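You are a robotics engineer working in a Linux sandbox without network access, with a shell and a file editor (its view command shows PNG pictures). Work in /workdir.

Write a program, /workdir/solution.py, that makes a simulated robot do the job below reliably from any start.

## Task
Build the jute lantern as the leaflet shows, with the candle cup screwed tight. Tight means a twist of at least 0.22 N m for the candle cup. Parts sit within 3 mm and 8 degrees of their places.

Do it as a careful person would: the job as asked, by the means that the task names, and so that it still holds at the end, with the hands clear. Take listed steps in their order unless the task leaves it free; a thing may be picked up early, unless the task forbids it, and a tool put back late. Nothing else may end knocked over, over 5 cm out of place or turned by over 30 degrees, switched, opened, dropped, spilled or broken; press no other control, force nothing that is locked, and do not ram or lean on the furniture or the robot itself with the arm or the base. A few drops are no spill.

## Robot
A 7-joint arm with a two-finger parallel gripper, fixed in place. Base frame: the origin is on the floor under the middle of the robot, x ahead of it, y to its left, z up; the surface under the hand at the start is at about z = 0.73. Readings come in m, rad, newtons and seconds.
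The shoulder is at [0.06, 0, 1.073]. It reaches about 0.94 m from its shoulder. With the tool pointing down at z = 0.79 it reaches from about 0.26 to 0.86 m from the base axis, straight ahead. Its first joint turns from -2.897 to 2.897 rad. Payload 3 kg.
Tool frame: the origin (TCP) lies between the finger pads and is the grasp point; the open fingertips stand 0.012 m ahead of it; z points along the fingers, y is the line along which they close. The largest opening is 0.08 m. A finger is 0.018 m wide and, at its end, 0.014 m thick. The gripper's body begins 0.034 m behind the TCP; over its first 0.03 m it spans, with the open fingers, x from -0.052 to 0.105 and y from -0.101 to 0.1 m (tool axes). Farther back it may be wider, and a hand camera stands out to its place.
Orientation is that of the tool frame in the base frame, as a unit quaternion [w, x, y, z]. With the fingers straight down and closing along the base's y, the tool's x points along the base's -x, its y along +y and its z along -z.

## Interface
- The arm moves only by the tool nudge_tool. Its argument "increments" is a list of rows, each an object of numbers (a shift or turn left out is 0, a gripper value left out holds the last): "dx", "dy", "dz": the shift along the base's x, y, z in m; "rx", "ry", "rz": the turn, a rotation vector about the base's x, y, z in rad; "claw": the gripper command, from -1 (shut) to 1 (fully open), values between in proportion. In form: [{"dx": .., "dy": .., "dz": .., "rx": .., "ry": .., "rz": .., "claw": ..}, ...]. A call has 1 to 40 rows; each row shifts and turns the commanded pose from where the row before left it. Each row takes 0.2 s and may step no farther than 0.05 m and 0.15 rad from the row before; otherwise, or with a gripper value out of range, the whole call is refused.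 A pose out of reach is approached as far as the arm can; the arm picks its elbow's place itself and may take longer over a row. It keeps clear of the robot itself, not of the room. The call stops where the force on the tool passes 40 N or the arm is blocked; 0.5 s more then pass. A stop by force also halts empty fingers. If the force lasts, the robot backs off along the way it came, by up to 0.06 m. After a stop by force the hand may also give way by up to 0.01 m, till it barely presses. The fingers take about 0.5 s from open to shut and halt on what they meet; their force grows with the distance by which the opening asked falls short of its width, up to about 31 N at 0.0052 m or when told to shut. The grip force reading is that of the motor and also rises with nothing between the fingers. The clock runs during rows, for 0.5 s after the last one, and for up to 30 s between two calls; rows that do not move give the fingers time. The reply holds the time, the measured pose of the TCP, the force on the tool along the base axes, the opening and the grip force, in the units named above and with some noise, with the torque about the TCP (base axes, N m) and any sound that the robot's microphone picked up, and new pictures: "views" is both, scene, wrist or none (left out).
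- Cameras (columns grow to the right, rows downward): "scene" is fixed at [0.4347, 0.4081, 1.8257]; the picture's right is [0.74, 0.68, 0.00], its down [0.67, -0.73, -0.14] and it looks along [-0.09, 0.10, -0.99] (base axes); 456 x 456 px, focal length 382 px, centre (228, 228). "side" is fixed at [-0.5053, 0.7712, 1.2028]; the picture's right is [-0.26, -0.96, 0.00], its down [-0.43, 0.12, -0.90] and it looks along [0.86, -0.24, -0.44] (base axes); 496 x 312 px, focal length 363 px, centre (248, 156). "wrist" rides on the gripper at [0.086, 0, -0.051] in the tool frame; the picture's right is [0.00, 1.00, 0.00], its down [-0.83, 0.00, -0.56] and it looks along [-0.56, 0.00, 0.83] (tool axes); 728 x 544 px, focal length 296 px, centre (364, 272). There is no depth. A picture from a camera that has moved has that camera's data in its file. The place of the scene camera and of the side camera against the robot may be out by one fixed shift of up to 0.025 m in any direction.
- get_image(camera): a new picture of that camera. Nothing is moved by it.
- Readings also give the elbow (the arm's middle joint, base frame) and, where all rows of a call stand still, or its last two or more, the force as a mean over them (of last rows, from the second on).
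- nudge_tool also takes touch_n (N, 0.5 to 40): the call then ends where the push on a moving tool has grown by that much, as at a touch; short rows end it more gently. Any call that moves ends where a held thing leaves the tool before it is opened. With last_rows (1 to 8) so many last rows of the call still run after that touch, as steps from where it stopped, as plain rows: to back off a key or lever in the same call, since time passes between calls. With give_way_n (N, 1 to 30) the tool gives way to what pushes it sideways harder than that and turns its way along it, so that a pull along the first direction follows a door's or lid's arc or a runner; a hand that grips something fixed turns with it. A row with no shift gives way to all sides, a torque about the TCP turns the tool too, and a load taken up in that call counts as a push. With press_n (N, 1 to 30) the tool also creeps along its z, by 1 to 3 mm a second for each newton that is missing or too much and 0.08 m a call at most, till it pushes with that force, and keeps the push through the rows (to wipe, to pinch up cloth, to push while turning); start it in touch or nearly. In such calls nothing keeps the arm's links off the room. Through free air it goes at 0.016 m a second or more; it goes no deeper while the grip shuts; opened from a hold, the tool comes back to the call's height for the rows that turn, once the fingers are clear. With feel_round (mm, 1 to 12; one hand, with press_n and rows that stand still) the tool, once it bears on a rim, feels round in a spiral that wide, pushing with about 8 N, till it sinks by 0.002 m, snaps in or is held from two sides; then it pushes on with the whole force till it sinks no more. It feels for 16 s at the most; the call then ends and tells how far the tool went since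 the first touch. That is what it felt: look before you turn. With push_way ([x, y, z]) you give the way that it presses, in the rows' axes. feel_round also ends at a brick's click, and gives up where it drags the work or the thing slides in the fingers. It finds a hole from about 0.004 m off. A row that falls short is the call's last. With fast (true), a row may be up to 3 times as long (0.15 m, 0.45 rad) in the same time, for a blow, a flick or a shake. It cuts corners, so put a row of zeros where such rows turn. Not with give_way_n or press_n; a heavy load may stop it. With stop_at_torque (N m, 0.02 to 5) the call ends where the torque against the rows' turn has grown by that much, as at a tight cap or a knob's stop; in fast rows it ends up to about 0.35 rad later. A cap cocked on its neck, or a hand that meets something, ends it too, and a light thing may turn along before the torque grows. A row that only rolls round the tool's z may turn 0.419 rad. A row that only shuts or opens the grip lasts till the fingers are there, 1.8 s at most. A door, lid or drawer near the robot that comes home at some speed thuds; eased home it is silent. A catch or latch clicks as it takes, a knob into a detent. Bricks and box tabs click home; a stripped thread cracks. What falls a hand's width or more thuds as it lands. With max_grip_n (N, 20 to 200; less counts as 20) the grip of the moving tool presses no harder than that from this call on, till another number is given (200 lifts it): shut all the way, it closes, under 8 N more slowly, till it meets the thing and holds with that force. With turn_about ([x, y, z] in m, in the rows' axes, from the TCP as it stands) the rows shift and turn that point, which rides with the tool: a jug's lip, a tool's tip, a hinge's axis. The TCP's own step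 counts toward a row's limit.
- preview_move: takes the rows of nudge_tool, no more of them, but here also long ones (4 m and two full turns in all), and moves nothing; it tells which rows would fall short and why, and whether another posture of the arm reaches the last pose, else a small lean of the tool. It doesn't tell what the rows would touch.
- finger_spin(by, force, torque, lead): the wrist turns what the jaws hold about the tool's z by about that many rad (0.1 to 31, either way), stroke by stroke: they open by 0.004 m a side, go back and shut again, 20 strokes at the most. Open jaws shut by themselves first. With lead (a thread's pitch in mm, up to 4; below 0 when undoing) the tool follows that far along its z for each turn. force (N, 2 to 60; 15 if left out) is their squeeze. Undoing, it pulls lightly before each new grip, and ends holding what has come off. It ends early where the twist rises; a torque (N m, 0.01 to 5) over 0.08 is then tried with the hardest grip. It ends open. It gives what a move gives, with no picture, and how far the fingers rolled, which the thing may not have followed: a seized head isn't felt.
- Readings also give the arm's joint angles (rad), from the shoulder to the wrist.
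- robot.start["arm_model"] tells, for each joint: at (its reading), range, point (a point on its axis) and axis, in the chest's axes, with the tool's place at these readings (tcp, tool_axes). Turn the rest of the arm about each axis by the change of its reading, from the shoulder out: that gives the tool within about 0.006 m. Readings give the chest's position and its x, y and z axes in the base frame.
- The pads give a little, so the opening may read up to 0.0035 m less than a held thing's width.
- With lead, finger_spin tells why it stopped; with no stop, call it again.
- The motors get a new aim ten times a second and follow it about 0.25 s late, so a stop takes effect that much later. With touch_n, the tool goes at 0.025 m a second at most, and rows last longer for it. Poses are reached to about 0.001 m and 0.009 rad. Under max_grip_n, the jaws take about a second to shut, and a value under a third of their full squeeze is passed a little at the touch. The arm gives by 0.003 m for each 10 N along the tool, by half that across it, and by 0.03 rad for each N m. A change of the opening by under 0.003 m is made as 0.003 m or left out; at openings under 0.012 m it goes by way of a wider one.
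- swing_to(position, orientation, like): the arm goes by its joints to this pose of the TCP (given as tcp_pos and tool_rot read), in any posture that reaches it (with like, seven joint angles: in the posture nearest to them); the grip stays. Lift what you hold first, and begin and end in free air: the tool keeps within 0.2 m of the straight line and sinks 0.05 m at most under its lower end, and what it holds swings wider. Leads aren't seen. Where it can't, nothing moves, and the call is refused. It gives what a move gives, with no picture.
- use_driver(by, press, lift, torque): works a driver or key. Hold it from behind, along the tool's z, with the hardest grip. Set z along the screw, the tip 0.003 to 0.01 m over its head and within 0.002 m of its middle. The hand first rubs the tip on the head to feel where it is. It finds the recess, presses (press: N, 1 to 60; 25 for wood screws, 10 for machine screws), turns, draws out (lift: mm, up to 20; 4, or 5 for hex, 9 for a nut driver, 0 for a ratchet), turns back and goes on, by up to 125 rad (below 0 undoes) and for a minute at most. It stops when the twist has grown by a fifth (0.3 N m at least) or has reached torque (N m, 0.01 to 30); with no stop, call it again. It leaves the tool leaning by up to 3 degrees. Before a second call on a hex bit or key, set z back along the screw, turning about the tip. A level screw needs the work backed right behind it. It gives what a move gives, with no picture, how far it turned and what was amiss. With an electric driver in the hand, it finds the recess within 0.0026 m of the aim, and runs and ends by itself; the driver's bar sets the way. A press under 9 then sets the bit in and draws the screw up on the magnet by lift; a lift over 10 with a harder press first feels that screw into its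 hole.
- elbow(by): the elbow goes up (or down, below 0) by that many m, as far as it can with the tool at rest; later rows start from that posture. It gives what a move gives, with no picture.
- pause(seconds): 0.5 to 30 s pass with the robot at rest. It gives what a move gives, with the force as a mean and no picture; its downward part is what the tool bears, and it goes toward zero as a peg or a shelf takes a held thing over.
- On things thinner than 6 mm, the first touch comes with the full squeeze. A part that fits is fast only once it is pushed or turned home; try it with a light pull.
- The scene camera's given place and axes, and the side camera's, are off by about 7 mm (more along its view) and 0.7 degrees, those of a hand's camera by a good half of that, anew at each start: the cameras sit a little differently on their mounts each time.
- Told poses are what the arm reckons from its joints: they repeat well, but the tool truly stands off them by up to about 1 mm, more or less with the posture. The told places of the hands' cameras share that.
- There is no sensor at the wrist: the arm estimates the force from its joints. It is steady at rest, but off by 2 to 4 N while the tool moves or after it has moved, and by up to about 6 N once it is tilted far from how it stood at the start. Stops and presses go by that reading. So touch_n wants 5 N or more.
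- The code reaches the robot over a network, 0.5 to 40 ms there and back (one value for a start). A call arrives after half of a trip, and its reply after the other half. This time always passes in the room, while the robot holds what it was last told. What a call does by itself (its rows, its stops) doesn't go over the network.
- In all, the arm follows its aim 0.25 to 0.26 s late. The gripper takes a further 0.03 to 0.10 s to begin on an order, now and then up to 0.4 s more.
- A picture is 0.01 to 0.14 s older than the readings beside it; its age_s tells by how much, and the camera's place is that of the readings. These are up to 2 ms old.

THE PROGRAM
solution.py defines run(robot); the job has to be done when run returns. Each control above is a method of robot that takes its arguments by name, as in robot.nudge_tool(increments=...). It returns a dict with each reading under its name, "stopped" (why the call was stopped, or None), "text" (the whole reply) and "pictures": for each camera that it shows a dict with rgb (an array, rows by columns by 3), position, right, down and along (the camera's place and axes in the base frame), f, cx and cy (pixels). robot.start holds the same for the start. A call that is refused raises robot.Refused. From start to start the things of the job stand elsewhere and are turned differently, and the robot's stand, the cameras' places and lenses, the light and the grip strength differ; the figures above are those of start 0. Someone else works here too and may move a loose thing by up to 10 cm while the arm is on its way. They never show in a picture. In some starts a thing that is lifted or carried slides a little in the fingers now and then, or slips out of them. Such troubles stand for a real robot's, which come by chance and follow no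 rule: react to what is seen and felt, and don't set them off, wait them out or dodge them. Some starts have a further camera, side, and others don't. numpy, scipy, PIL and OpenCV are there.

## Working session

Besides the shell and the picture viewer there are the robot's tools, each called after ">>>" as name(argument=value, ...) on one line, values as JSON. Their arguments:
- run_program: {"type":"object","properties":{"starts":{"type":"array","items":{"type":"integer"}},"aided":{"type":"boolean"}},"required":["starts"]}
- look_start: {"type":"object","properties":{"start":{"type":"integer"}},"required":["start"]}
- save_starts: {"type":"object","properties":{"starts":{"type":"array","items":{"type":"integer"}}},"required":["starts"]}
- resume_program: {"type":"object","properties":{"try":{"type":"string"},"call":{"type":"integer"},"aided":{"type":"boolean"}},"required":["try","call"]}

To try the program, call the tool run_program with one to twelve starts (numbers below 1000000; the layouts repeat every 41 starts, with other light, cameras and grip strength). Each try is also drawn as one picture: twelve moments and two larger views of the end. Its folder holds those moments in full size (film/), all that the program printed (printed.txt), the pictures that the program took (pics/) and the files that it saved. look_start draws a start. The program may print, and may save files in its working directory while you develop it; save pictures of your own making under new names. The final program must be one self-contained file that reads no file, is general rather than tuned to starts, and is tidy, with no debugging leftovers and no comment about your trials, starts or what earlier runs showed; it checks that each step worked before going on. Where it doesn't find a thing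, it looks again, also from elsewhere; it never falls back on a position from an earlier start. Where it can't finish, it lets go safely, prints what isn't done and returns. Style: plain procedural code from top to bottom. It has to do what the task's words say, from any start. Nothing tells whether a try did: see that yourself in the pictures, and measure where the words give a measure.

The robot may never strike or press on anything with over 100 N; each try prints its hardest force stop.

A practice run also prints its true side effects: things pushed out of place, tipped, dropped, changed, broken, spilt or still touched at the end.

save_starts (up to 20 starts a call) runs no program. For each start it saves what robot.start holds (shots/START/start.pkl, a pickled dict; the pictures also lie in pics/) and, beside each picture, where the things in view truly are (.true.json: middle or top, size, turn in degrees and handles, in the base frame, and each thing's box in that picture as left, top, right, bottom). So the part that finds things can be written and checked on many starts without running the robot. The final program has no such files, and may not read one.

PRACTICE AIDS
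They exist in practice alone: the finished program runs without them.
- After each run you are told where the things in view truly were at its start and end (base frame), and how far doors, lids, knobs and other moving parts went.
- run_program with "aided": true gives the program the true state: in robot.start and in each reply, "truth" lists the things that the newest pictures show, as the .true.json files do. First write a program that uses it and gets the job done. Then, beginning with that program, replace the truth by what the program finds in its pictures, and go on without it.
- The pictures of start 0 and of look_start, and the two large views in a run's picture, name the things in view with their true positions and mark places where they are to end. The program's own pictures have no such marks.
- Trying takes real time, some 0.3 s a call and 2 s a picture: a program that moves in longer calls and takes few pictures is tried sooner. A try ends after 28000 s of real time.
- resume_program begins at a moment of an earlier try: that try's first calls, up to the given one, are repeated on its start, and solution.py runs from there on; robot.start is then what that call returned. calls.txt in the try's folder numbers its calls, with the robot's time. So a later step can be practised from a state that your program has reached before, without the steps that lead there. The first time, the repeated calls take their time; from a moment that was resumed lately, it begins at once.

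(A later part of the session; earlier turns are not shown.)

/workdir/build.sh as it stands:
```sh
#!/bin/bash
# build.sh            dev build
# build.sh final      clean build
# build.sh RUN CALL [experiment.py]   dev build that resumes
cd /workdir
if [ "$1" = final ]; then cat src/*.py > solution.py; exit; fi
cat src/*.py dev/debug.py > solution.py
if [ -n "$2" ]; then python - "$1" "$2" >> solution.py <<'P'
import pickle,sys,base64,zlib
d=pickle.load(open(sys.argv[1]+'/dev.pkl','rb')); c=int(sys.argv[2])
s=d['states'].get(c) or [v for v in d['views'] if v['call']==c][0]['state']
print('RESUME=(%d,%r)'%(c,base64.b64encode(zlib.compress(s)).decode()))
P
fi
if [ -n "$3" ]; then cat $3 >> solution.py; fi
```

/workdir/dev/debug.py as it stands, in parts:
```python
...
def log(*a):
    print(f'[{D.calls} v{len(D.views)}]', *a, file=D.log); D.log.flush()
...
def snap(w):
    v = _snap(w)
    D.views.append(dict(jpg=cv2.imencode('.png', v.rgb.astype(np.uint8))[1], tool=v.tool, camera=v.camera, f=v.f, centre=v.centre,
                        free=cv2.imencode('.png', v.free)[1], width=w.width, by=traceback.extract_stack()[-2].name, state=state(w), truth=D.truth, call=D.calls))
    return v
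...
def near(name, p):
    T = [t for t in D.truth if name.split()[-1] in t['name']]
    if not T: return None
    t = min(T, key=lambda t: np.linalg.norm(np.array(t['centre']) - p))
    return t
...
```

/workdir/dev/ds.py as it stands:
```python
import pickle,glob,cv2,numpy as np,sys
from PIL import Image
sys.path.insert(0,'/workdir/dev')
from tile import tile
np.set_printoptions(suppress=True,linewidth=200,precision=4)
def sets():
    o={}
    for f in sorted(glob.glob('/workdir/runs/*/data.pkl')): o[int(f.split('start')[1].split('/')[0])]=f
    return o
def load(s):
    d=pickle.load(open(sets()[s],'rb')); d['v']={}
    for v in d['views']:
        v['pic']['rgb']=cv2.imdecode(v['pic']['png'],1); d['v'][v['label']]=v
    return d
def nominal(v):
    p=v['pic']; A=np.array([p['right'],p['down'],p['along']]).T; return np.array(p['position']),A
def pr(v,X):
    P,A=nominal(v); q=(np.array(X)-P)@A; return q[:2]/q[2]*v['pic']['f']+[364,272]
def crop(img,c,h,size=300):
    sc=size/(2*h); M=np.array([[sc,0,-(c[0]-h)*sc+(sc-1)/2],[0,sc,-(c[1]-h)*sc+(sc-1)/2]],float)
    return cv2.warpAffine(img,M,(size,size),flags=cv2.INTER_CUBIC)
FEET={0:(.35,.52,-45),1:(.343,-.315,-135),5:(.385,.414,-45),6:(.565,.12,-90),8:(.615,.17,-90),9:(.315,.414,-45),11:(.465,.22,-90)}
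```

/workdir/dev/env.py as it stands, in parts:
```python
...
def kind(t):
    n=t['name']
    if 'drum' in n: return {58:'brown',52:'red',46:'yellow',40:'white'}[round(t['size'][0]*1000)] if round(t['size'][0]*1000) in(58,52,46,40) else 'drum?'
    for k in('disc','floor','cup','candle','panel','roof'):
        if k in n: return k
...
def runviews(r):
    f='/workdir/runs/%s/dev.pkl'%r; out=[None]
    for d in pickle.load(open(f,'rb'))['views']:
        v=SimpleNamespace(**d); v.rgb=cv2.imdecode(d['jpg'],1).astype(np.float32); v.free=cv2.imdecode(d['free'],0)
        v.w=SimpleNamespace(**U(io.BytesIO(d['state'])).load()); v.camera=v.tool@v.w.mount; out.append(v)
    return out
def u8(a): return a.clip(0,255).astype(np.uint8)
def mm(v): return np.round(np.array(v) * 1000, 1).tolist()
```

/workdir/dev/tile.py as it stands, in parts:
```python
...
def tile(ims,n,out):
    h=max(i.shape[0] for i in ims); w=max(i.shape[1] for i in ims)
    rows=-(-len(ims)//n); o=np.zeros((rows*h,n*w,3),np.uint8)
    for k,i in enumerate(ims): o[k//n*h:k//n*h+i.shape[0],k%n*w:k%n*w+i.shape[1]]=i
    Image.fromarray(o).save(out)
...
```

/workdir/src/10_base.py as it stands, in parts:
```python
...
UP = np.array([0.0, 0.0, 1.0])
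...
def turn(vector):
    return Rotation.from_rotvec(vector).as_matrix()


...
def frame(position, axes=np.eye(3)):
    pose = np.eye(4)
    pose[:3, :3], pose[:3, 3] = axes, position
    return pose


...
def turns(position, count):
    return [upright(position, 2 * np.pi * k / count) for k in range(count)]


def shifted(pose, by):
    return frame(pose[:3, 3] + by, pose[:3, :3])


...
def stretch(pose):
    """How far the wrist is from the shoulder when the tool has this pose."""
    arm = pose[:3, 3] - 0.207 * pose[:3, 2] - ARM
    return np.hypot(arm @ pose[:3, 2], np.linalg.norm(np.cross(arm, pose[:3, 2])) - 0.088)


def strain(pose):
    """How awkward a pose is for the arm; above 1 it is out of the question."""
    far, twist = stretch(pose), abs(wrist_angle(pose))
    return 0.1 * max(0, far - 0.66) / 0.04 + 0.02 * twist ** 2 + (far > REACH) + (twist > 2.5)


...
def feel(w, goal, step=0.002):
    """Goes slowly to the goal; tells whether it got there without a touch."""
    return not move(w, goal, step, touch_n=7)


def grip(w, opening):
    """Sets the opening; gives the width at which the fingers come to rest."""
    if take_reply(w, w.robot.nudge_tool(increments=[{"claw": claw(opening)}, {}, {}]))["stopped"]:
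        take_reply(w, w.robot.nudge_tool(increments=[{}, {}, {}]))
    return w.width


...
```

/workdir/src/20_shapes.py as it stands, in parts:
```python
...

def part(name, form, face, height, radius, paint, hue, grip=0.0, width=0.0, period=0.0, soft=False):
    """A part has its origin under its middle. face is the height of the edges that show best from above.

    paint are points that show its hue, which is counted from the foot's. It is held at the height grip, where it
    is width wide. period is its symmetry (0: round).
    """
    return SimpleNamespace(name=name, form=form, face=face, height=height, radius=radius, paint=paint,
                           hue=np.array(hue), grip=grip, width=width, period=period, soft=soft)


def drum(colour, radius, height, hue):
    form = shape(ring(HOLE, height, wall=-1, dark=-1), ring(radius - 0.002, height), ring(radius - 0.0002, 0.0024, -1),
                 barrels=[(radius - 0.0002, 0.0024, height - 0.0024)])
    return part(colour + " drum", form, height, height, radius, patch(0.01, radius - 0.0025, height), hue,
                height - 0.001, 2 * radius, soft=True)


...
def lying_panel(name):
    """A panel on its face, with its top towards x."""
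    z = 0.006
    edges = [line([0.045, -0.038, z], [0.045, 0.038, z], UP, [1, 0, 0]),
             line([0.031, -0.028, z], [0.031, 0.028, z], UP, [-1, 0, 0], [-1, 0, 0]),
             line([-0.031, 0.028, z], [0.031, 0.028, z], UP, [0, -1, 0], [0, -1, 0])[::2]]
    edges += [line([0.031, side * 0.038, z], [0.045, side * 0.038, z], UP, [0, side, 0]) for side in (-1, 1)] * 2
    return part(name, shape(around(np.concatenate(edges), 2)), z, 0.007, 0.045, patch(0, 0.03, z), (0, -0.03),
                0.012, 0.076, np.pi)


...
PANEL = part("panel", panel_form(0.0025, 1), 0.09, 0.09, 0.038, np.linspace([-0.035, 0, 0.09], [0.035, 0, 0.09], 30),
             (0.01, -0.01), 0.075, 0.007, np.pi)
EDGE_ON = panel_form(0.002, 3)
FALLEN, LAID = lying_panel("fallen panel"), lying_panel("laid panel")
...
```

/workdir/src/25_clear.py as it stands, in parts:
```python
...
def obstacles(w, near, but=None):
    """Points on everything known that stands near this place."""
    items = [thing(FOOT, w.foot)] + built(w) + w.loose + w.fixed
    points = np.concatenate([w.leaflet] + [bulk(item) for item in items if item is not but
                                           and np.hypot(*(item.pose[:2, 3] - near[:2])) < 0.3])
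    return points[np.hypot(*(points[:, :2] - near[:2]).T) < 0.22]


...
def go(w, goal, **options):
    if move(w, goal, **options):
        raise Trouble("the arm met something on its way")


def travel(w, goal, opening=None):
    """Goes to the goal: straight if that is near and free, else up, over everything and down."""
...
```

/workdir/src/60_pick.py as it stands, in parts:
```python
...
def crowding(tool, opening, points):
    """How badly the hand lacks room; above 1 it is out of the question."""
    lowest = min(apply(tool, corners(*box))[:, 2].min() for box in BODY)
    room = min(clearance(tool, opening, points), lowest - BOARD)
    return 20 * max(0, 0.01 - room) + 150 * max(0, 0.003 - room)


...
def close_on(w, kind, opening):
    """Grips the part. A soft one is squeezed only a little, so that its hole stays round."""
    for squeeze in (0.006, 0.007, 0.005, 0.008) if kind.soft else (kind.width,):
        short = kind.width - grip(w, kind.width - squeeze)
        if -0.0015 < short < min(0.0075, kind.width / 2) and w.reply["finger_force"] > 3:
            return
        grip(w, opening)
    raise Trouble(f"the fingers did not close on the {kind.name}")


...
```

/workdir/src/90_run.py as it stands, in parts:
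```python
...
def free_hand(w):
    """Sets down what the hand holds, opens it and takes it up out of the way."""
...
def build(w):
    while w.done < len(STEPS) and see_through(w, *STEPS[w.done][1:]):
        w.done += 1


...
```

View /workdir/v/a.png

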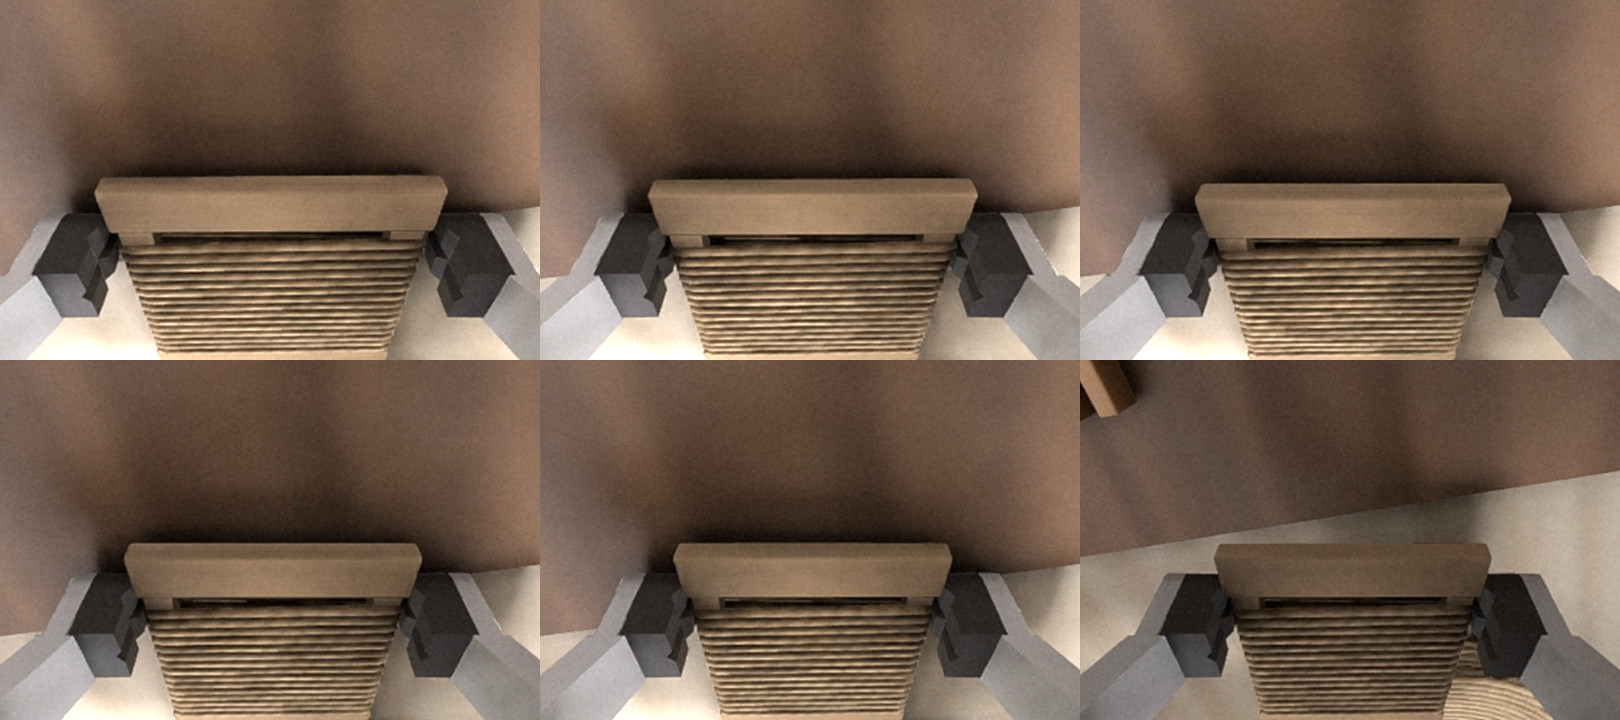

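```bash
cd /workdir && python - <<'E'
def sub(f,a,b):
    s=open('src/'+f).read(); assert s.count(a)==1,(f,a,s.count(a)); open('src/'+f,'w').write(s.replace(a,b))
sub('20_shapes.py','''grip=0.0, width=0.0, period=0.0, soft=False):''','''grip=0.0, width=0.0, period=0.0, squeezes=(), give=0.0075):''')
sub('20_shapes.py','''    is width wide. period is its symmetry (0: round).
''','''    is width wide; the opening may then read less by give. squeezes are how far under its width the fingers are
    told to close, if not all the way. period is its symmetry (0: round).
''')
sub('20_shapes.py','''period=period, soft=soft)''','''period=period, squeezes=squeezes or (width,), give=give)''')
sub('20_shapes.py','''2 * radius, soft=True)''','''2 * radius, squeezes=(0.006, 0.007, 0.005, 0.008))''')
sub('20_shapes.py','''def drum(colour, radius, height, hue):
''','''def drum(colour, radius, height, hue):
    """A drum is squeezed only a little, so that its hole stays round."""
''')
sub('20_shapes.py','''0.012, 0.076, np.pi)''','''0.012, 0.076, np.pi, squeezes=(0.018,), give=0.017)''')
sub('20_shapes.py','''0.075, 0.007, np.pi)''','''0.075, 0.007, np.pi, give=0.0035)''')
sub('60_pick.py','''    """Grips the part. A soft one is squeezed only a little, so that its hole stays round."""
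    for squeeze in (0.006, 0.007, 0.005, 0.008) if kind.soft else (kind.width,):
        short = kind.width - grip(w, kind.width - squeeze)
        if -0.0015 < short < min(0.0075, kind.width / 2) and w.reply["finger_force"] > 3:
''','''    for squeeze in kind.squeezes:
        if -0.0015 < kind.width - grip(w, kind.width - squeeze) < kind.give and w.reply["finger_force"] > 3:
''')
E
cat > dev/x.py <<'E'

def experiment(w):
    build(w); free_hand(w)
E
./build.sh runs/037_start12 278 dev/x.py
```

```text
(no output)
```

>>> resume_program(try="037_start12", call=278, aided=true)

```text
start 12: the program ran to its end; ended at 1013 s after 219 calls; force stops 0; side effects: none; picture: runs/039_start12/film.png
truly, at the start (base frame, m): wound drum middle [0.66, 0.392, 0.749], turned -30.0 degrees; walnut disc middle [0.52, 0.515, 0.743], turned -114.0 degrees; wound drum middle [0.556, 0.582, 0.749], turned 2.0 degrees; walnut disc middle [0.584, 0.485, 0.743], turned -28.0 degrees; wound drum middle [0.473, 0.591, 0.748], turned -114.0 degrees; walnut disc middle [0.5, 0.342, 0.743], turned -105.0 degrees; wound drum middle [0.558, 0.399, 0.747], turned -16.0 degrees; slotted lantern floor middle [0.562, -0.01, 0.748], turned -115.0 degrees; battery candle middle [0.57, -0.243, 0.764], turned 146.0 degrees; wound shade panel middle [0.676, -0.059, 0.783], turned -94.0 degrees; wound shade panel middle [0.726, -0.063, 0.783], turned -94.0 degrees; wound shade panel middle [0.666, -0.199, 0.783], turned -94.0 degrees; wound shade panel middle [0.716, -0.203, 0.783], turned -94.0 degrees; lantern roof middle [0.46, -0.172, 0.756], turned -100.0 degrees; candle cup middle [0.605, -0.125, 0.75], turned -173.0 degrees; shade board middle [0.586, -0.123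, 0.739], turned -94.0 degrees
truly, at the end (base frame, m): wound drum middle [0.66, 0.392, 0.749], turned -30.0 degrees; walnut disc middle [0.52, 0.515, 0.743], turned -114.0 degrees; wound drum middle [0.556, 0.582, 0.749], turned 2.0 degrees; walnut disc middle [0.584, 0.485, 0.743], turned -28.0 degrees; wound drum middle [0.473, 0.591, 0.748], turned -114.0 degrees; walnut disc middle [0.5, 0.342, 0.743], turned -105.0 degrees; wound drum middle [0.558, 0.399, 0.747], turned -16.0 degrees; slotted lantern floor middle [0.614, 0.17, 0.874], turned -101.0 degrees; battery candle middle [0.615, 0.17, 0.924], turned -158.0 degrees; wound shade panel middle [0.607, 0.128, 0.915], turned 169.0 degrees; wound shade panel middle [0.623, 0.212, 0.915], turned 169.0 degrees; wound shade panel middle [0.654, 0.163, 0.915], turned -101.0 degrees; wound shade panel middle [0.572, 0.177, 0.915], turned -101.0 degrees; lantern roof middle [0.615, 0.17, 0.969], turned -100.0 degrees; candle cup middle [0.614, 0.17, 0.898], turned -91.0 degrees; lantern foot middle [0.614, 0.17, 0.813], turned -96.0 degrees
Setback: the panel does not look right from close by.
Setback: the panel does not look right from close by.
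```

```bash
cd /workdir && cut -c1-190 runs/039_start12/log.txt | grep -v "TROUBLE in take\|find_lantern_again\|locate" | head -50
```

```text
[278 v0] ===== 15 panel
[285 v2] examine fallen panel e=0.71 at [622.2, 47.3, 735.4] lean 8.0 err [0.2, -0.2, -0.2] yaw -90.0 pitch 0 open 0.080 wrist 0.4 room 3.5999999046325684
[291 v3] take e=0.48 bias [0.5, -0.0, -0.8] width 62.0 f 27.0 inhand [-24.8, 0.2, 12.8] j [-0.2  0.6  0.2  2.1 -0.5  0.5 -0.8]
[297 v3] set_down [561.4, -10.4, 737.6] F [0.1, 0.3, 0.0] j [-0.3  0.5  0.2  2.3 -0.3  0.3 -1.7]
[303 v5] examine laid panel e=0.76 at [561.3, -8.8, 737.8] lean 0.0 err [-0.7, 1.2, -0.7] yaw -89.8 pitch 40 open 0.080 wrist -2.0 room 14.800000190734863
[309 v6] take e=0.48 bias [1.2, 0.0, 0.4] width 62.0 f 23.8 inhand [12.8, 0.0, 31.5] j [-0.4  0.6  0.1  2.1  0.6  1.   0.6]
[313 v6]   stop  [0.564, -0.0234, 0.8145] [0.6, 0.0, 0.8] 0.062
[315 v6] set_down [560.5, -7.0, 782.6] F [-0.5, 0.7, 0.1] j [-0.5  0.5  0.3  2.   0.6  1.2 -2.5]
[322 v8] TROUBLE in examine the panel does not look right from close by last fit 0.21
[327 v9] ===== 15 panel
[339 v13] rummage fallen panel 0.75@[548.2, 35.9, 737.4] lean 9 .
[339 v13] survey panel[548,36]75 roof[461,-172]60 panel[656,-221]30
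[346 v15] examine fallen panel e=0.71 at [547.8, 35.1, 737.7] lean 9.8 err [-0.1, -0.3, -0.9] yaw -89.4 pitch 0 open 0.080 wrist 1.0 room 6.599999904632568
[352 v16] take e=0.43 bias [0.1, 0.0, -1.0] width 61.6 f 24.7 inhand [-24.2, -0.1, 12.9] j [-0.4  0.5  0.4  2.3 -0.8  0.5 -1.2]
[356 v16]   stop  [0.5447, 0.0072, 0.7506] [-1.1, 0.7, 0.8] 0.0616
[358 v16] set_down [561.4, -10.4, 737.6] F [-0.5, 0.0, -0.2] j [-0.5  0.5  0.4  2.4 -0.6  0.4  1.2]
[364 v18] examine laid panel e=0.75 at [562.5, -10.2, 737.7] lean 0.0 err [-0.5, 0.8, -0.8] yaw 89.5 pitch 40 open 0.080 wrist -1.5 room 15.0
[370 v19] take e=0.47 bias [1.0, 0.0, 0.3] width 62.0 f 23.8 inhand [13.5, -0.3, 32.5] j [-0.7  0.8  0.6  1.8 -0.   1.2  0.6]
[374 v19]   stop  [0.5639, -0.0223, 0.8149] [0.5, 0.0, 0.8] 0.062
[376 v19] set_down [560.5, -7.0, 782.6] F [0.0, 0.2, -0.1] j [-1.2  0.8  0.9  2.1  0.1  1.  -2.2]
[381 v19] swing_to  None [0.6085, 0.0038, 1.0804] None [-0.87 -0.01  0.88  2.05  0.01  1.09 -0.26]
[385 v21] TROUBLE in examine the panel does not look right from close by last fit 0.25
[390 v21] swing_to  None [0.6274, 0.1975, 1.0807] None [ 0.46  0.32 -0.06  1.58 -0.21  1.51 -0.65]
[392 v22] ===== 15 panel
[404 v26] rummage fallen panel 0.75@[548.6, 37.8, 736.6] lean 9 .
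[404 v26] survey panel[549,38]75 roof[460,-172]57 panel[706,-85]29
[411 v28] examine fallen panel e=0.74 at [548.2, 36.9, 736.9] lean 9.2 err [-0.7, 0.4, -0.6] yaw -89.8 pitch 0 open 0.080 wrist 1.0 room 7.099999904632568
[417 v29] take e=0.43 bias [-0.1, 0.0, -1.2] width 62.0 f 26.6 inhand [-25.8, -0.6, 13.3] j [ 0.1  0.4 -0.   2.4 -0.4  0.4 -1.4]
[421 v29]   stop  [0.5554, 0.0142, 0.7508] [-0.2, -0.3, 0.2] 0.062
[423 v29] set_down [561.4, -10.4, 737.6] F [0.6, -0.5, -0.3] j [-0.   0.4  0.1  2.4 -0.1  0.3  1.4]
[431 v31] examine laid panel e=0.80 at [562.6, -11.3, 737.9] lean 0.0 err [-0.4, 0.7, -0.6] yaw -89.7 pitch 40 open 0.080 wrist -2.0 room 5.0
[437 v32] take e=0.45 bias [1.4, 0.0, 0.4] width 61.6 f 26.4 inhand [12.7, 0.2, 31.1] j [-0.2  0.6 -0.   2.   0.7  1.   0.5]
[441 v32]   stop  [0.5653, -0.0225, 0.8141] [0.3, -0.2, 1.8] 0.0616
[443 v32] set_down [560.5, -7.0, 782.6] F [0.0, 0.0, -0.2] j [-0.3  0.5  0.1  2.   0.7  1.2 -2.6]
[450 v34] examine panel e=0.53 at [561.4, -10.9, 737.4] lean 0.0 err [-0.6, 0.1, -0.6] yaw -0.2 pitch 0 open 0.023 wrist -0.5 room 20.0
[456 v35] take e=0.75 bias [-0.8, 0.0, -0.4] width 5.2 f 43.5 inhand [0.8, -0.0, 75.3] j [-0.1  0.3  0.   2.4 -0.   0.4 -0.3]
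[462 v37] check_grip e=0.76 n=1 slide [0.2, -0.0, -0.1] twist [0.1 0.1 0.3] err [-1.0, -0.3, -1.0] yaw -0.0
[466 v37] insert calls 2 off [0.1, -0.1, 2.4] F [0.3, 1.4, 2.5]
[470 v38] is_seated True panel views 1 like 0.91 e=0.41 off [0.4, 1.3, 0.5] err [-1.1, 2.1, -0.2] yaw -0.9 t=974 real=383
[470 v38] ===== 16 roof
[475 v40] examine roof e=0.54 at [460.5, -172.8, 738.1] lean 0.0 err [-0.5, 0.2, 0.1] yaw 0.0 pitch 0 open 0.036 wrist -0.0 room 20.0
[481 v41] take e=0.52 bias [0.0, -0.1, -0.1] width 18.8 f 43.1 inhand [0.4, -0.2, 31.3] j [-0.3  0.3 -0.1  2.6  0.1  0.3 -0.8]
[487 v43] check_grip e=0.57 n=1 slide [-0.1, 0.1, 0.1] twist [-0.1 -0.   0. ] err [-0.7, 0.1, -0.0] yaw -0.1
[491 v43]   stop  [0.6145, 0.1704, 0.9826] [1.1, -0.3, 0.3] 0.0188
[491 v43] insert calls 2 off [0.4, 0.1, 2.6] F [1.1, -0.3, 0.3]
[495 v44] is_seated True roof views 1 like 0.99 e=0.61 off [0.2, 0.0, -0.2] err [-1.3, 0.0, 0.8] yaw -0.2 t=1010 real=424
```

```bash
cd /workdir && cat > dev/x.py <<'E'

def experiment(w):
    def note(s):
        snap(w); t = near('panel', w.tool[:3, 3]); log(s, t['centre'], 'tilt', t['tilt'], 'yaw', t['yaw'], t['foot_top_z'], mm(w.tool[:3, 3]), w.width, w.reply['force'])
    note('held')
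    go(w, shifted(w.tool, UP * 0.025), step=0.005); note('lifted')
    on_end = frame([0.0035, 0, 0.045], turn([0, -np.pi / 2, 0]))
    hold = np.linalg.inv(w.held.pose); points = obstacles(w, w.bench)
    pose = min([p @ on_end for p in turns(w.bench, 24)], key=lambda pose: strain(pose @ hold) + abs(stretch(pose @ hold) - 0.5) + crowding(pose @ hold, 0.08, points))
    travel(w, shifted(pose @ hold, UP * 0.03)); note('over'); log('goal', mm((pose @ hold)[:3, 3]))
    feel(w, shifted(pose @ hold, -UP * 0.003)); note('touch')
    w.held = None; grip(w, 0.08); note('open')
    go(w, shifted(w.tool, UP * 0.012), step=0.01); note('up')
    go(w, shifted(w.tool, UP * 0.013), step=0.01); note('up')
    go(w, w.tool @ frame([0, 0, -0.04]), step=0.01); note('back')
E
python - <<'E'
exec(open('/workdir/dev/env.py').read())
V=runviews('039_start12'); print([(i,v.by,v.call) for i,v in enumerate(V) if v and v.by=='take'])
E
```

```text
[(3, 'take', 290), (6, 'take', 308), (16, 'take', 351), (19, 'take', 369), (29, 'take', 416), (32, 'take', 436), (35, 'take', 455), (41, 'take', 480)]
```

```bash
cd /workdir && ./build.sh runs/039_start12 308 dev/x.py
```

```text
(no output)
```

>>> resume_program(try="039_start12", call=308, aided=true)

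```text
start 12: the program ran to its end; ended at 665 s after 17 calls; force stops 0; side effects: none; picture: runs/040_start12/film.png
truly, at the start (base frame, m): wound drum middle [0.66, 0.392, 0.749], turned -30.0 degrees; walnut disc middle [0.52, 0.515, 0.743], turned -114.0 degrees; wound drum middle [0.556, 0.582, 0.749], turned 2.0 degrees; walnut disc middle [0.584, 0.485, 0.743], turned -28.0 degrees; wound drum middle [0.473, 0.591, 0.748], turned -114.0 degrees; walnut disc middle [0.5, 0.342, 0.743], turned -105.0 degrees; wound drum middle [0.558, 0.399, 0.747], turned -16.0 degrees; slotted lantern floor middle [0.562, -0.01, 0.748], turned -115.0 degrees; battery candle middle [0.57, -0.243, 0.764], turned 146.0 degrees; wound shade panel middle [0.676, -0.059, 0.783], turned -94.0 degrees; wound shade panel middle [0.726, -0.063, 0.783], turned -94.0 degrees; wound shade panel middle [0.666, -0.199, 0.783], turned -94.0 degrees; wound shade panel middle [0.716, -0.203, 0.783], turned -94.0 degrees; lantern roof middle [0.46, -0.172, 0.756], turned -100.0 degrees; candle cup middle [0.605, -0.125, 0.75], turned -173.0 degrees; shade board middle [0.586, -0.123, 0.739], turned -94.0 degrees
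truly, at the end (base frame, m): wound drum middle [0.66, 0.392, 0.749], turned -30.0 degrees; walnut disc middle [0.52, 0.515, 0.743], turned -114.0 degrees; wound drum middle [0.556, 0.582, 0.749], turned 2.0 degrees; walnut disc middle [0.584, 0.485, 0.743], turned -28.0 degrees; wound drum middle [0.473, 0.591, 0.748], turned -114.0 degrees; walnut disc middle [0.5, 0.342, 0.743], turned -105.0 degrees; wound drum middle [0.558, 0.399, 0.747], turned -16.0 degrees; slotted lantern floor middle [0.614, 0.17, 0.874], turned -101.0 degrees; battery candle middle [0.615, 0.171, 0.924], turned -158.0 degrees; wound shade panel middle [0.574, -0.058, 0.742], turned -165.0 degrees; wound shade panel middle [0.622, 0.212, 0.915], turned 169.0 degrees; wound shade panel middle [0.654, 0.163, 0.915], turned -101.0 degrees; wound shade panel middle [0.572, 0.178, 0.915], turned -101.0 degrees; lantern roof middle [0.461, -0.172, 0.756], turned -100.0 degrees; candle cup middle [0.614, 0.17, 0.898], turned -91.0 degrees; shade board middle [0.588, -0.124, 0.739], turned -95.0 degrees
```

```bash
cd /workdir && cut -c1-190 runs/040_start12/log.txt; python - <<'E'
exec(open('dev/env.py').read())
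V=runviews('040_start12')
ims=[cv2.resize(u8(v.rgb[40:480,104:624]*1.15),(390,330),interpolation=cv2.INTER_CUBIC) for v in V[1:]]
tile(ims,4,'v/a.png')
E
```

```text
[309 v1] held [0.561, -0.008, 0.742] tilt 90 yaw 15.0 [0.738, 0.745] [569.3, -37.8, 754.0] 0.062 [-0.2, 0.5, -0.2]
[311 v2] lifted [0.561, -0.008, 0.766] tilt 90 yaw 15.0 [0.763, 0.77] [569.3, -37.8, 778.9] 0.062 [0.7, 0.6, -1.2]
[315 v3] over [0.562, -0.011, 0.812] tilt 0 yaw -165.0 [0.767, 0.857] [564.6, -22.5, 843.2] 0.062 [-0.6, -0.2, 0.9]
[315 v3] goal [564.6, -22.3, 812.7]
[316 v3]   stop  [0.5639, -0.0224, 0.8142] [1.2, 0.6, 1.2] 0.062
[317 v4] touch [0.561, -0.011, 0.783] tilt 0 yaw -165.0 [0.738, 0.828] [564.0, -22.5, 814.2] 0.062 [1.3, 0.7, 0.8]
[319 v5] open [0.574, -0.058, 0.742] tilt 90 yaw -165.0 [0.738, 0.745] [564.0, -22.5, 814.2] 0.08 [1.5, 0.6, 0.5]
[321 v6] up [0.574, -0.058, 0.742] tilt 90 yaw -165.0 [0.738, 0.745] [564.3, -22.5, 826.2] 0.08 [0.3, -0.3, 0.1]
[323 v7] up [0.574, -0.058, 0.742] tilt 90 yaw -165.0 [0.738, 0.745] [564.2, -22.7, 838.7] 0.08 [0.5, 0.0, 0.0]
[325 v8] back [0.574, -0.058, 0.742] tilt 90 yaw -165.0 [0.738, 0.745] [572.1, -52.2, 864.8] 0.08 [0.4, 1.5, 1.3]
```

View /workdir/v/a.png

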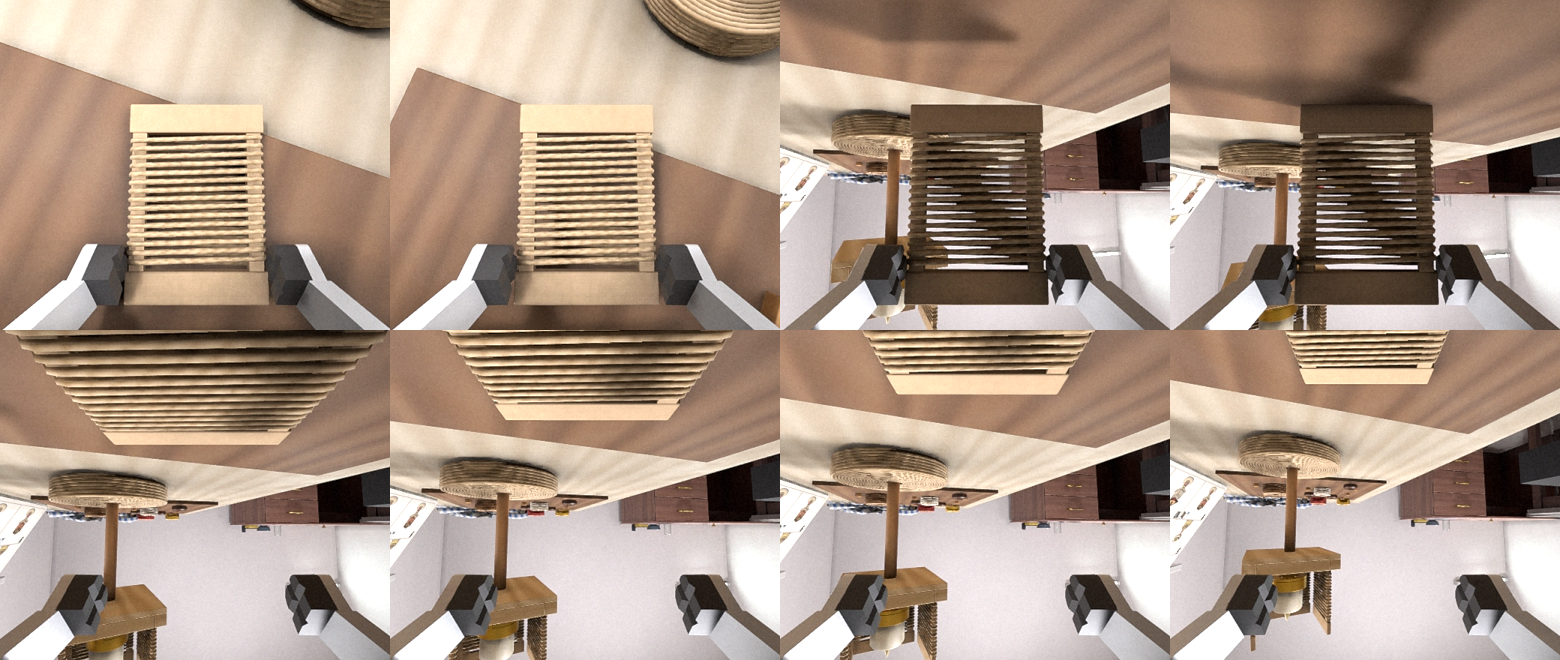

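```bash
cd /workdir && cat > dev/x.py <<'E'

def experiment(w):
    def note(s):
        snap(w); t = near('panel', w.tool[:3, 3]); log(s, t['centre'], 'tilt', t['tilt'], mm(w.tool[:3, 3]), w.width, w.reply['finger_force'], w.reply['force']); return t
    on_end = frame([0.0035, 0, 0.045], turn([0, -np.pi / 2, 0]))
    for n in range(5):
        go(w, shifted(w.tool, UP * 0.025), step=0.005)
        hold = np.linalg.inv(w.held.pose); points = obstacles(w, w.bench)
        pose = min([p @ on_end for p in turns(w.bench, 24)], key=lambda pose: strain(pose @ hold) + abs(stretch(pose @ hold) - 0.5) + crowding(pose @ hold, 0.08, points))
        travel(w, shifted(pose @ hold, UP * 0.03))
        feel(w, shifted(pose @ hold, -UP * 0.003)); note('touch')
        held, w.held = w.held, None
        for o in np.arange(0.0615, 0.082, 0.0032): grip(w, o); t = note('open %.4f' % o)
        if t['tilt'] > 5: break
        close_on(w, LAID, 0.08); w.held = held
E
./build.sh runs/039_start12 308 dev/x.py
```

```text
(no output)
```

>>> resume_program(try="039_start12", call=308, aided=true)

```text
start 12: the program ran to its end; ended at 699 s after 41 calls; force stops 0; side effects: none; picture: runs/041_start12/film.png
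truly, at the start (base frame, m): wound drum middle [0.66, 0.392, 0.749], turned -30.0 degrees; walnut disc middle [0.52, 0.515, 0.743], turned -114.0 degrees; wound drum middle [0.556, 0.582, 0.749], turned 2.0 degrees; walnut disc middle [0.584, 0.485, 0.743], turned -28.0 degrees; wound drum middle [0.473, 0.591, 0.748], turned -114.0 degrees; walnut disc middle [0.5, 0.342, 0.743], turned -105.0 degrees; wound drum middle [0.558, 0.399, 0.747], turned -16.0 degrees; slotted lantern floor middle [0.562, -0.01, 0.748], turned -115.0 degrees; battery candle middle [0.57, -0.243, 0.764], turned 146.0 degrees; wound shade panel middle [0.676, -0.059, 0.783], turned -94.0 degrees; wound shade panel middle [0.726, -0.063, 0.783], turned -94.0 degrees; wound shade panel middle [0.666, -0.199, 0.783], turned -94.0 degrees; wound shade panel middle [0.716, -0.203, 0.783], turned -94.0 degrees; lantern roof middle [0.46, -0.172, 0.756], turned -100.0 degrees; candle cup middle [0.605, -0.125, 0.75], turned -173.0 degrees; shade board middle [0.586, -0.123, 0.739], turned -94.0 degrees
truly, at the end (base frame, m): wound drum middle [0.66, 0.392, 0.749], turned -30.0 degrees; walnut disc middle [0.52, 0.515, 0.743], turned -114.0 degrees; wound drum middle [0.556, 0.582, 0.749], turned 2.0 degrees; walnut disc middle [0.584, 0.485, 0.743], turned -28.0 degrees; wound drum middle [0.473, 0.591, 0.748], turned -114.0 degrees; walnut disc middle [0.5, 0.342, 0.743], turned -105.0 degrees; wound drum middle [0.558, 0.399, 0.747], turned -16.0 degrees; slotted lantern floor middle [0.614, 0.17, 0.874], turned -101.0 degrees; battery candle middle [0.615, 0.171, 0.924], turned -158.0 degrees; wound shade panel middle [0.575, -0.058, 0.742], turned -165.0 degrees; wound shade panel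 middle [0.622, 0.212, 0.915], turned 169.0 degrees; wound shade panel middle [0.654, 0.163, 0.915], turned -101.0 degrees; wound shade panel middle [0.572, 0.178, 0.915], turned -101.0 degrees; lantern roof middle [0.462, -0.172, 0.756], turned -100.0 degrees; candle cup middle [0.614, 0.17, 0.898], turned -91.0 degrees; shade board middle [0.588, -0.124, 0.739], turned -95.0 degrees
```

```bash
cd /workdir && grep -v "  stop" runs/041_start12/log.txt | cut -c1-120 | awk 'NR<=16 || /0.0807/'
```

```text
[314 v1] touch [0.562, -0.011, 0.783] tilt 0 [565.0, -22.0, 814.3] 0.062 23.4 [0.1, 0.2, 0.4]
[316 v2] open 0.0615 [0.562, -0.011, 0.783] tilt 0 [564.9, -22.1, 814.3] 0.0636 15.4 [1.0, 0.1, 2.1]
[318 v3] open 0.0647 [0.562, -0.011, 0.783] tilt 0 [564.9, -22.2, 814.5] 0.066 9.8 [0.9, 0.1, 2.1]
[320 v4] open 0.0679 [0.562, -0.011, 0.783] tilt 0 [565.3, -22.4, 814.0] 0.0676 0.1 [-0.2, -0.5, -0.1]
[322 v5] open 0.0711 [0.562, -0.011, 0.783] tilt 0 [565.3, -22.4, 814.0] 0.0712 3.3 [-0.1, -0.6, 0.1]
[324 v6] open 0.0743 [0.562, -0.012, 0.783] tilt 1 [565.4, -22.4, 814.2] 0.0744 1.2 [0.3, -0.5, 0.5]
[326 v7] open 0.0775 [0.563, -0.012, 0.783] tilt 1 [565.4, -22.4, 814.2] 0.0776 0.1 [-0.1, -0.5, 0.0]
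[328 v8] open 0.0807 [0.563, -0.012, 0.783] tilt 1 [565.4, -22.4, 814.2] 0.0776 0.0 [-0.1, -0.5, -0.1]
[335 v9] touch [0.562, -0.012, 0.783] tilt 1 [565.0, -22.5, 814.4] 0.0624 24.3 [-0.4, -0.4, 1.2]
[337 v10] open 0.0615 [0.562, -0.012, 0.783] tilt 1 [565.1, -22.5, 814.4] 0.0636 15.7 [-0.3, -0.3, 0.8]
[339 v11] open 0.0647 [0.563, -0.015, 0.783] tilt 5 [565.0, -22.5, 814.8] 0.066 9.5 [0.7, -1.1, 3.8]
[341 v12] open 0.0679 [0.575, -0.058, 0.742] tilt 90 [565.4, -21.8, 813.7] 0.0676 0.0 [-0.1, -0.2, -0.2]
[343 v13] open 0.0711 [0.575, -0.058, 0.742] tilt 90 [565.3, -21.8, 813.7] 0.0716 0.1 [0.1, -0.1, -0.2]
[345 v14] open 0.0743 [0.575, -0.058, 0.742] tilt 90 [565.3, -21.8, 813.7] 0.0744 0.0 [0.0, -0.2, -0.2]
[347 v15] open 0.0775 [0.575, -0.058, 0.742] tilt 90 [565.4, -21.8, 813.7] 0.0776 0.1 [0.0, -0.1, -0.2]
[349 v16] open 0.0807 [0.575, -0.058, 0.742] tilt 90 [565.3, -21.8, 813.7] 0.0776 0.1 [0.0, -0.2, -0.2]
```

```bash
cd /workdir; ls; wc -l src/*.py; cat build.sh; cat src/00* src/10_base.py
```

```text
build.sh
dev
pics
runs
shots
solution.py
src
src_old1
src_old2
start0
v
  170 src/10_base.py
  126 src/20_shapes.py
   99 src/25_clear.py
  146 src/30_vision.py
   56 src/35_calib.py
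   56 src/40_find.py
  178 src/50_survey.py
  200 src/60_pick.py
  213 src/70_place.py
   65 src/90_run.py
 1309 total
#!/bin/bash
# build.sh            dev build
# build.sh final      clean build
# build.sh RUN CALL [experiment.py]   dev build that resumes
cd /workdir
if [ "$1" = final ]; then cat src/*.py > solution.py; exit; fi
cat src/*.py dev/debug.py > solution.py
if [ -n "$2" ]; then python - "$1" "$2" >> solution.py <<'P'
import pickle,sys,base64,zlib
d=pickle.load(open(sys.argv[1]+'/dev.pkl','rb')); c=int(sys.argv[2])
s=d['states'].get(c) or [v for v in d['views'] if v['call']==c][0]['state']
print('RESUME=(%d,%r)'%(c,base64.b64encode(zlib.compress(s)).decode()))
P
fi
if [ -n "$3" ]; then cat $3 >> solution.py; fi
"""Builds the jute lantern: drums and discs, floor, candle cup, candle, four panels, roof."""
from types import SimpleNamespace

import cv2
import numpy as np
from scipy.ndimage import gaussian_filter1d
from scipy.optimize import least_squares
from scipy.spatial.transform import Rotation

TABLE, BOARD = 0.730, 0.738
ARM = np.array([0.06, 0.0, 1.073])
REACH = 0.703
UP = np.array([0.0, 0.0, 1.0])
FLIP = np.diag([-1.0, 1.0, -1.0])


class Trouble(Exception):
    """A step cannot be done the way it was tried."""


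# ---------------------------------------------------------------- poses (4 x 4 matrices)

def turn(vector):
    return Rotation.from_rotvec(vector).as_matrix()


def turn_of(matrix):
    return Rotation.from_matrix(matrix).as_rotvec()


def frame(position, axes=np.eye(3)):
    pose = np.eye(4)
    pose[:3, :3], pose[:3, 3] = axes, position
    return pose


def upright(position, yaw=0.0):
    return frame(position, turn(UP * yaw))


def turns(position, count):
    return [upright(position, 2 * np.pi * k / count) for k in range(count)]


def shifted(pose, by):
    return frame(pose[:3, 3] + by, pose[:3, :3])


def apply(pose, points):
    return np.asarray(points) @ pose[:3, :3].T + pose[:3, 3]


def unit(vectors):
    return vectors / (np.linalg.norm(vectors, axis=-1, keepdims=True) + 1e-12)


def wrap(angle, period=2 * np.pi):
    return (angle + period / 2) % period - period / 2


def bearing(vector):
    return np.arctan2(vector[1], vector[0])


def heading(angle):
    return np.array([np.cos(angle), np.sin(angle), 0.0])


def lean_of(axis):
    """The shortest turn that takes the vertical to this axis."""
    return unit(np.cross(UP, axis)) * np.arccos(np.clip(axis[2], -1, 1))


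def yaw_of(axes):
    return bearing((turn(-lean_of(axes[:, 2])) @ axes)[:, 0])


def hand(yaw, pitch=0.0):
    """Tool axes with the fingers down and the camera looking towards yaw; pitch swings the fingers that way."""
    return turn(UP * yaw) @ turn([0, -pitch, 0]) @ FLIP


# ---------------------------------------------------------------- the arm

def side_of(point):
    return bearing(point - ARM)


def wrist_angle(pose):
    """The hand's yaw against the arm's own direction, counted from the middle of the last joint's range."""
    return wrap(yaw_of(pose[:3, :3] @ FLIP) - side_of(pose[:3, 3]) - 0.8)


def stretch(pose):
    """How far the wrist is from the shoulder when the tool has this pose."""
    arm = pose[:3, 3] - 0.207 * pose[:3, 2] - ARM
    return np.hypot(arm @ pose[:3, 2], np.linalg.norm(np.cross(arm, pose[:3, 2])) - 0.088)


def strain(pose):
    """How awkward a pose is for the arm; above 1 it is out of the question."""
    far, twist = stretch(pose), abs(wrist_angle(pose))
    return 0.1 * max(0, far - 0.66) / 0.04 + 0.02 * twist ** 2 + (far > REACH) + (twist > 2.5)


def within_reach(pose):
    """The pose, drawn in towards the arm as far as that takes."""
    while stretch(pose) > REACH:
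        pose = shifted(pose, -0.003 * unit((pose[:3, 3] - ARM) * [1, 1, 0]))
    return pose


def take_reply(w, reply):
    s, x, y, z = reply["tool_rot"]
    w.reply = reply
    w.tool = frame(reply["tcp_pos"], Rotation.from_quat([x, y, z, s]).as_matrix())
    w.width = reply["grip_width"]
    return reply


def way_between(start, goal, step, turn_step):
    """Poses from start to goal that curve round the arm's base and turn the wrist the way its range allows."""
    ends = [np.r_[side_of(pose[:3, 3]), np.hypot(*(pose[:2, 3] - ARM[:2])), pose[2, 3], wrist_angle(pose),
                  lean_of(-pose[:3, 2])] for pose in (start, goal)]
    change = ends[1] - ends[0]
    length = np.linalg.norm(change[:3] * [max(ends[0][1], ends[1][1]), 1, 1])
    swing = abs(change[0] + change[3]) + np.linalg.norm(change[4:])
    count = int(max(1, np.ceil(length / step), np.ceil(swing / turn_step)))
    return [frame(ARM * [1, 1, 0] + heading(side) * radius + UP * height, turn(lean) @ hand(side + wrist + 0.8))
            for side, radius, height, wrist, *lean in np.linspace(*ends, count + 1)[1:]]


def claw(opening):
    return float(np.clip(opening / 0.04 - 1, -1, 1))


def follow(w, poses, opening=None, **options):
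    """Goes through the poses, one a row; gives the reason if the arm was stopped on its way."""
    rows = [dict(zip(("dx", "dy", "dz", "rx", "ry", "rz"),
                     np.r_[pose[:3, 3] - last[:3, 3], turn_of(pose[:3, :3] @ last[:3, :3].T)].tolist()))
            for last, pose in zip([w.tool] + poses, poses)]
    if opening is not None:
        rows[0]["claw"] = claw(opening)
    for first in range(0, len(rows), 40):
        if take_reply(w, w.robot.nudge_tool(increments=rows[first:first + 40], **options))["stopped"]:
            break
    if w.held and (w.width < 0.6 * w.held.width or w.reply["finger_force"] < 1.5):
        name, w.held = w.held.kind.name, None
        raise Trouble(f"the {name} slipped out of the fingers")
    return w.reply["stopped"]


def move(w, goal, step=0.035, **options):
    return follow(w, way_between(w.tool, goal, step, min(0.14, 8 * step)), **options)


def feel(w, goal, step=0.002):
    """Goes slowly to the goal; tells whether it got there without a touch."""
    return not move(w, goal, step, touch_n=7)


def grip(w, opening):
    """Sets the opening; gives the width at which the fingers come to rest."""
    if take_reply(w, w.robot.nudge_tool(increments=[{"claw": claw(opening)}, {}, {}]))["stopped"]:
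        take_reply(w, w.robot.nudge_tool(increments=[{}, {}, {}]))
    return w.width


def at_height(pose, z):
    return shifted(pose, UP * (z - pose[2, 3]))cat: 'src/00*': No such file or directory
```

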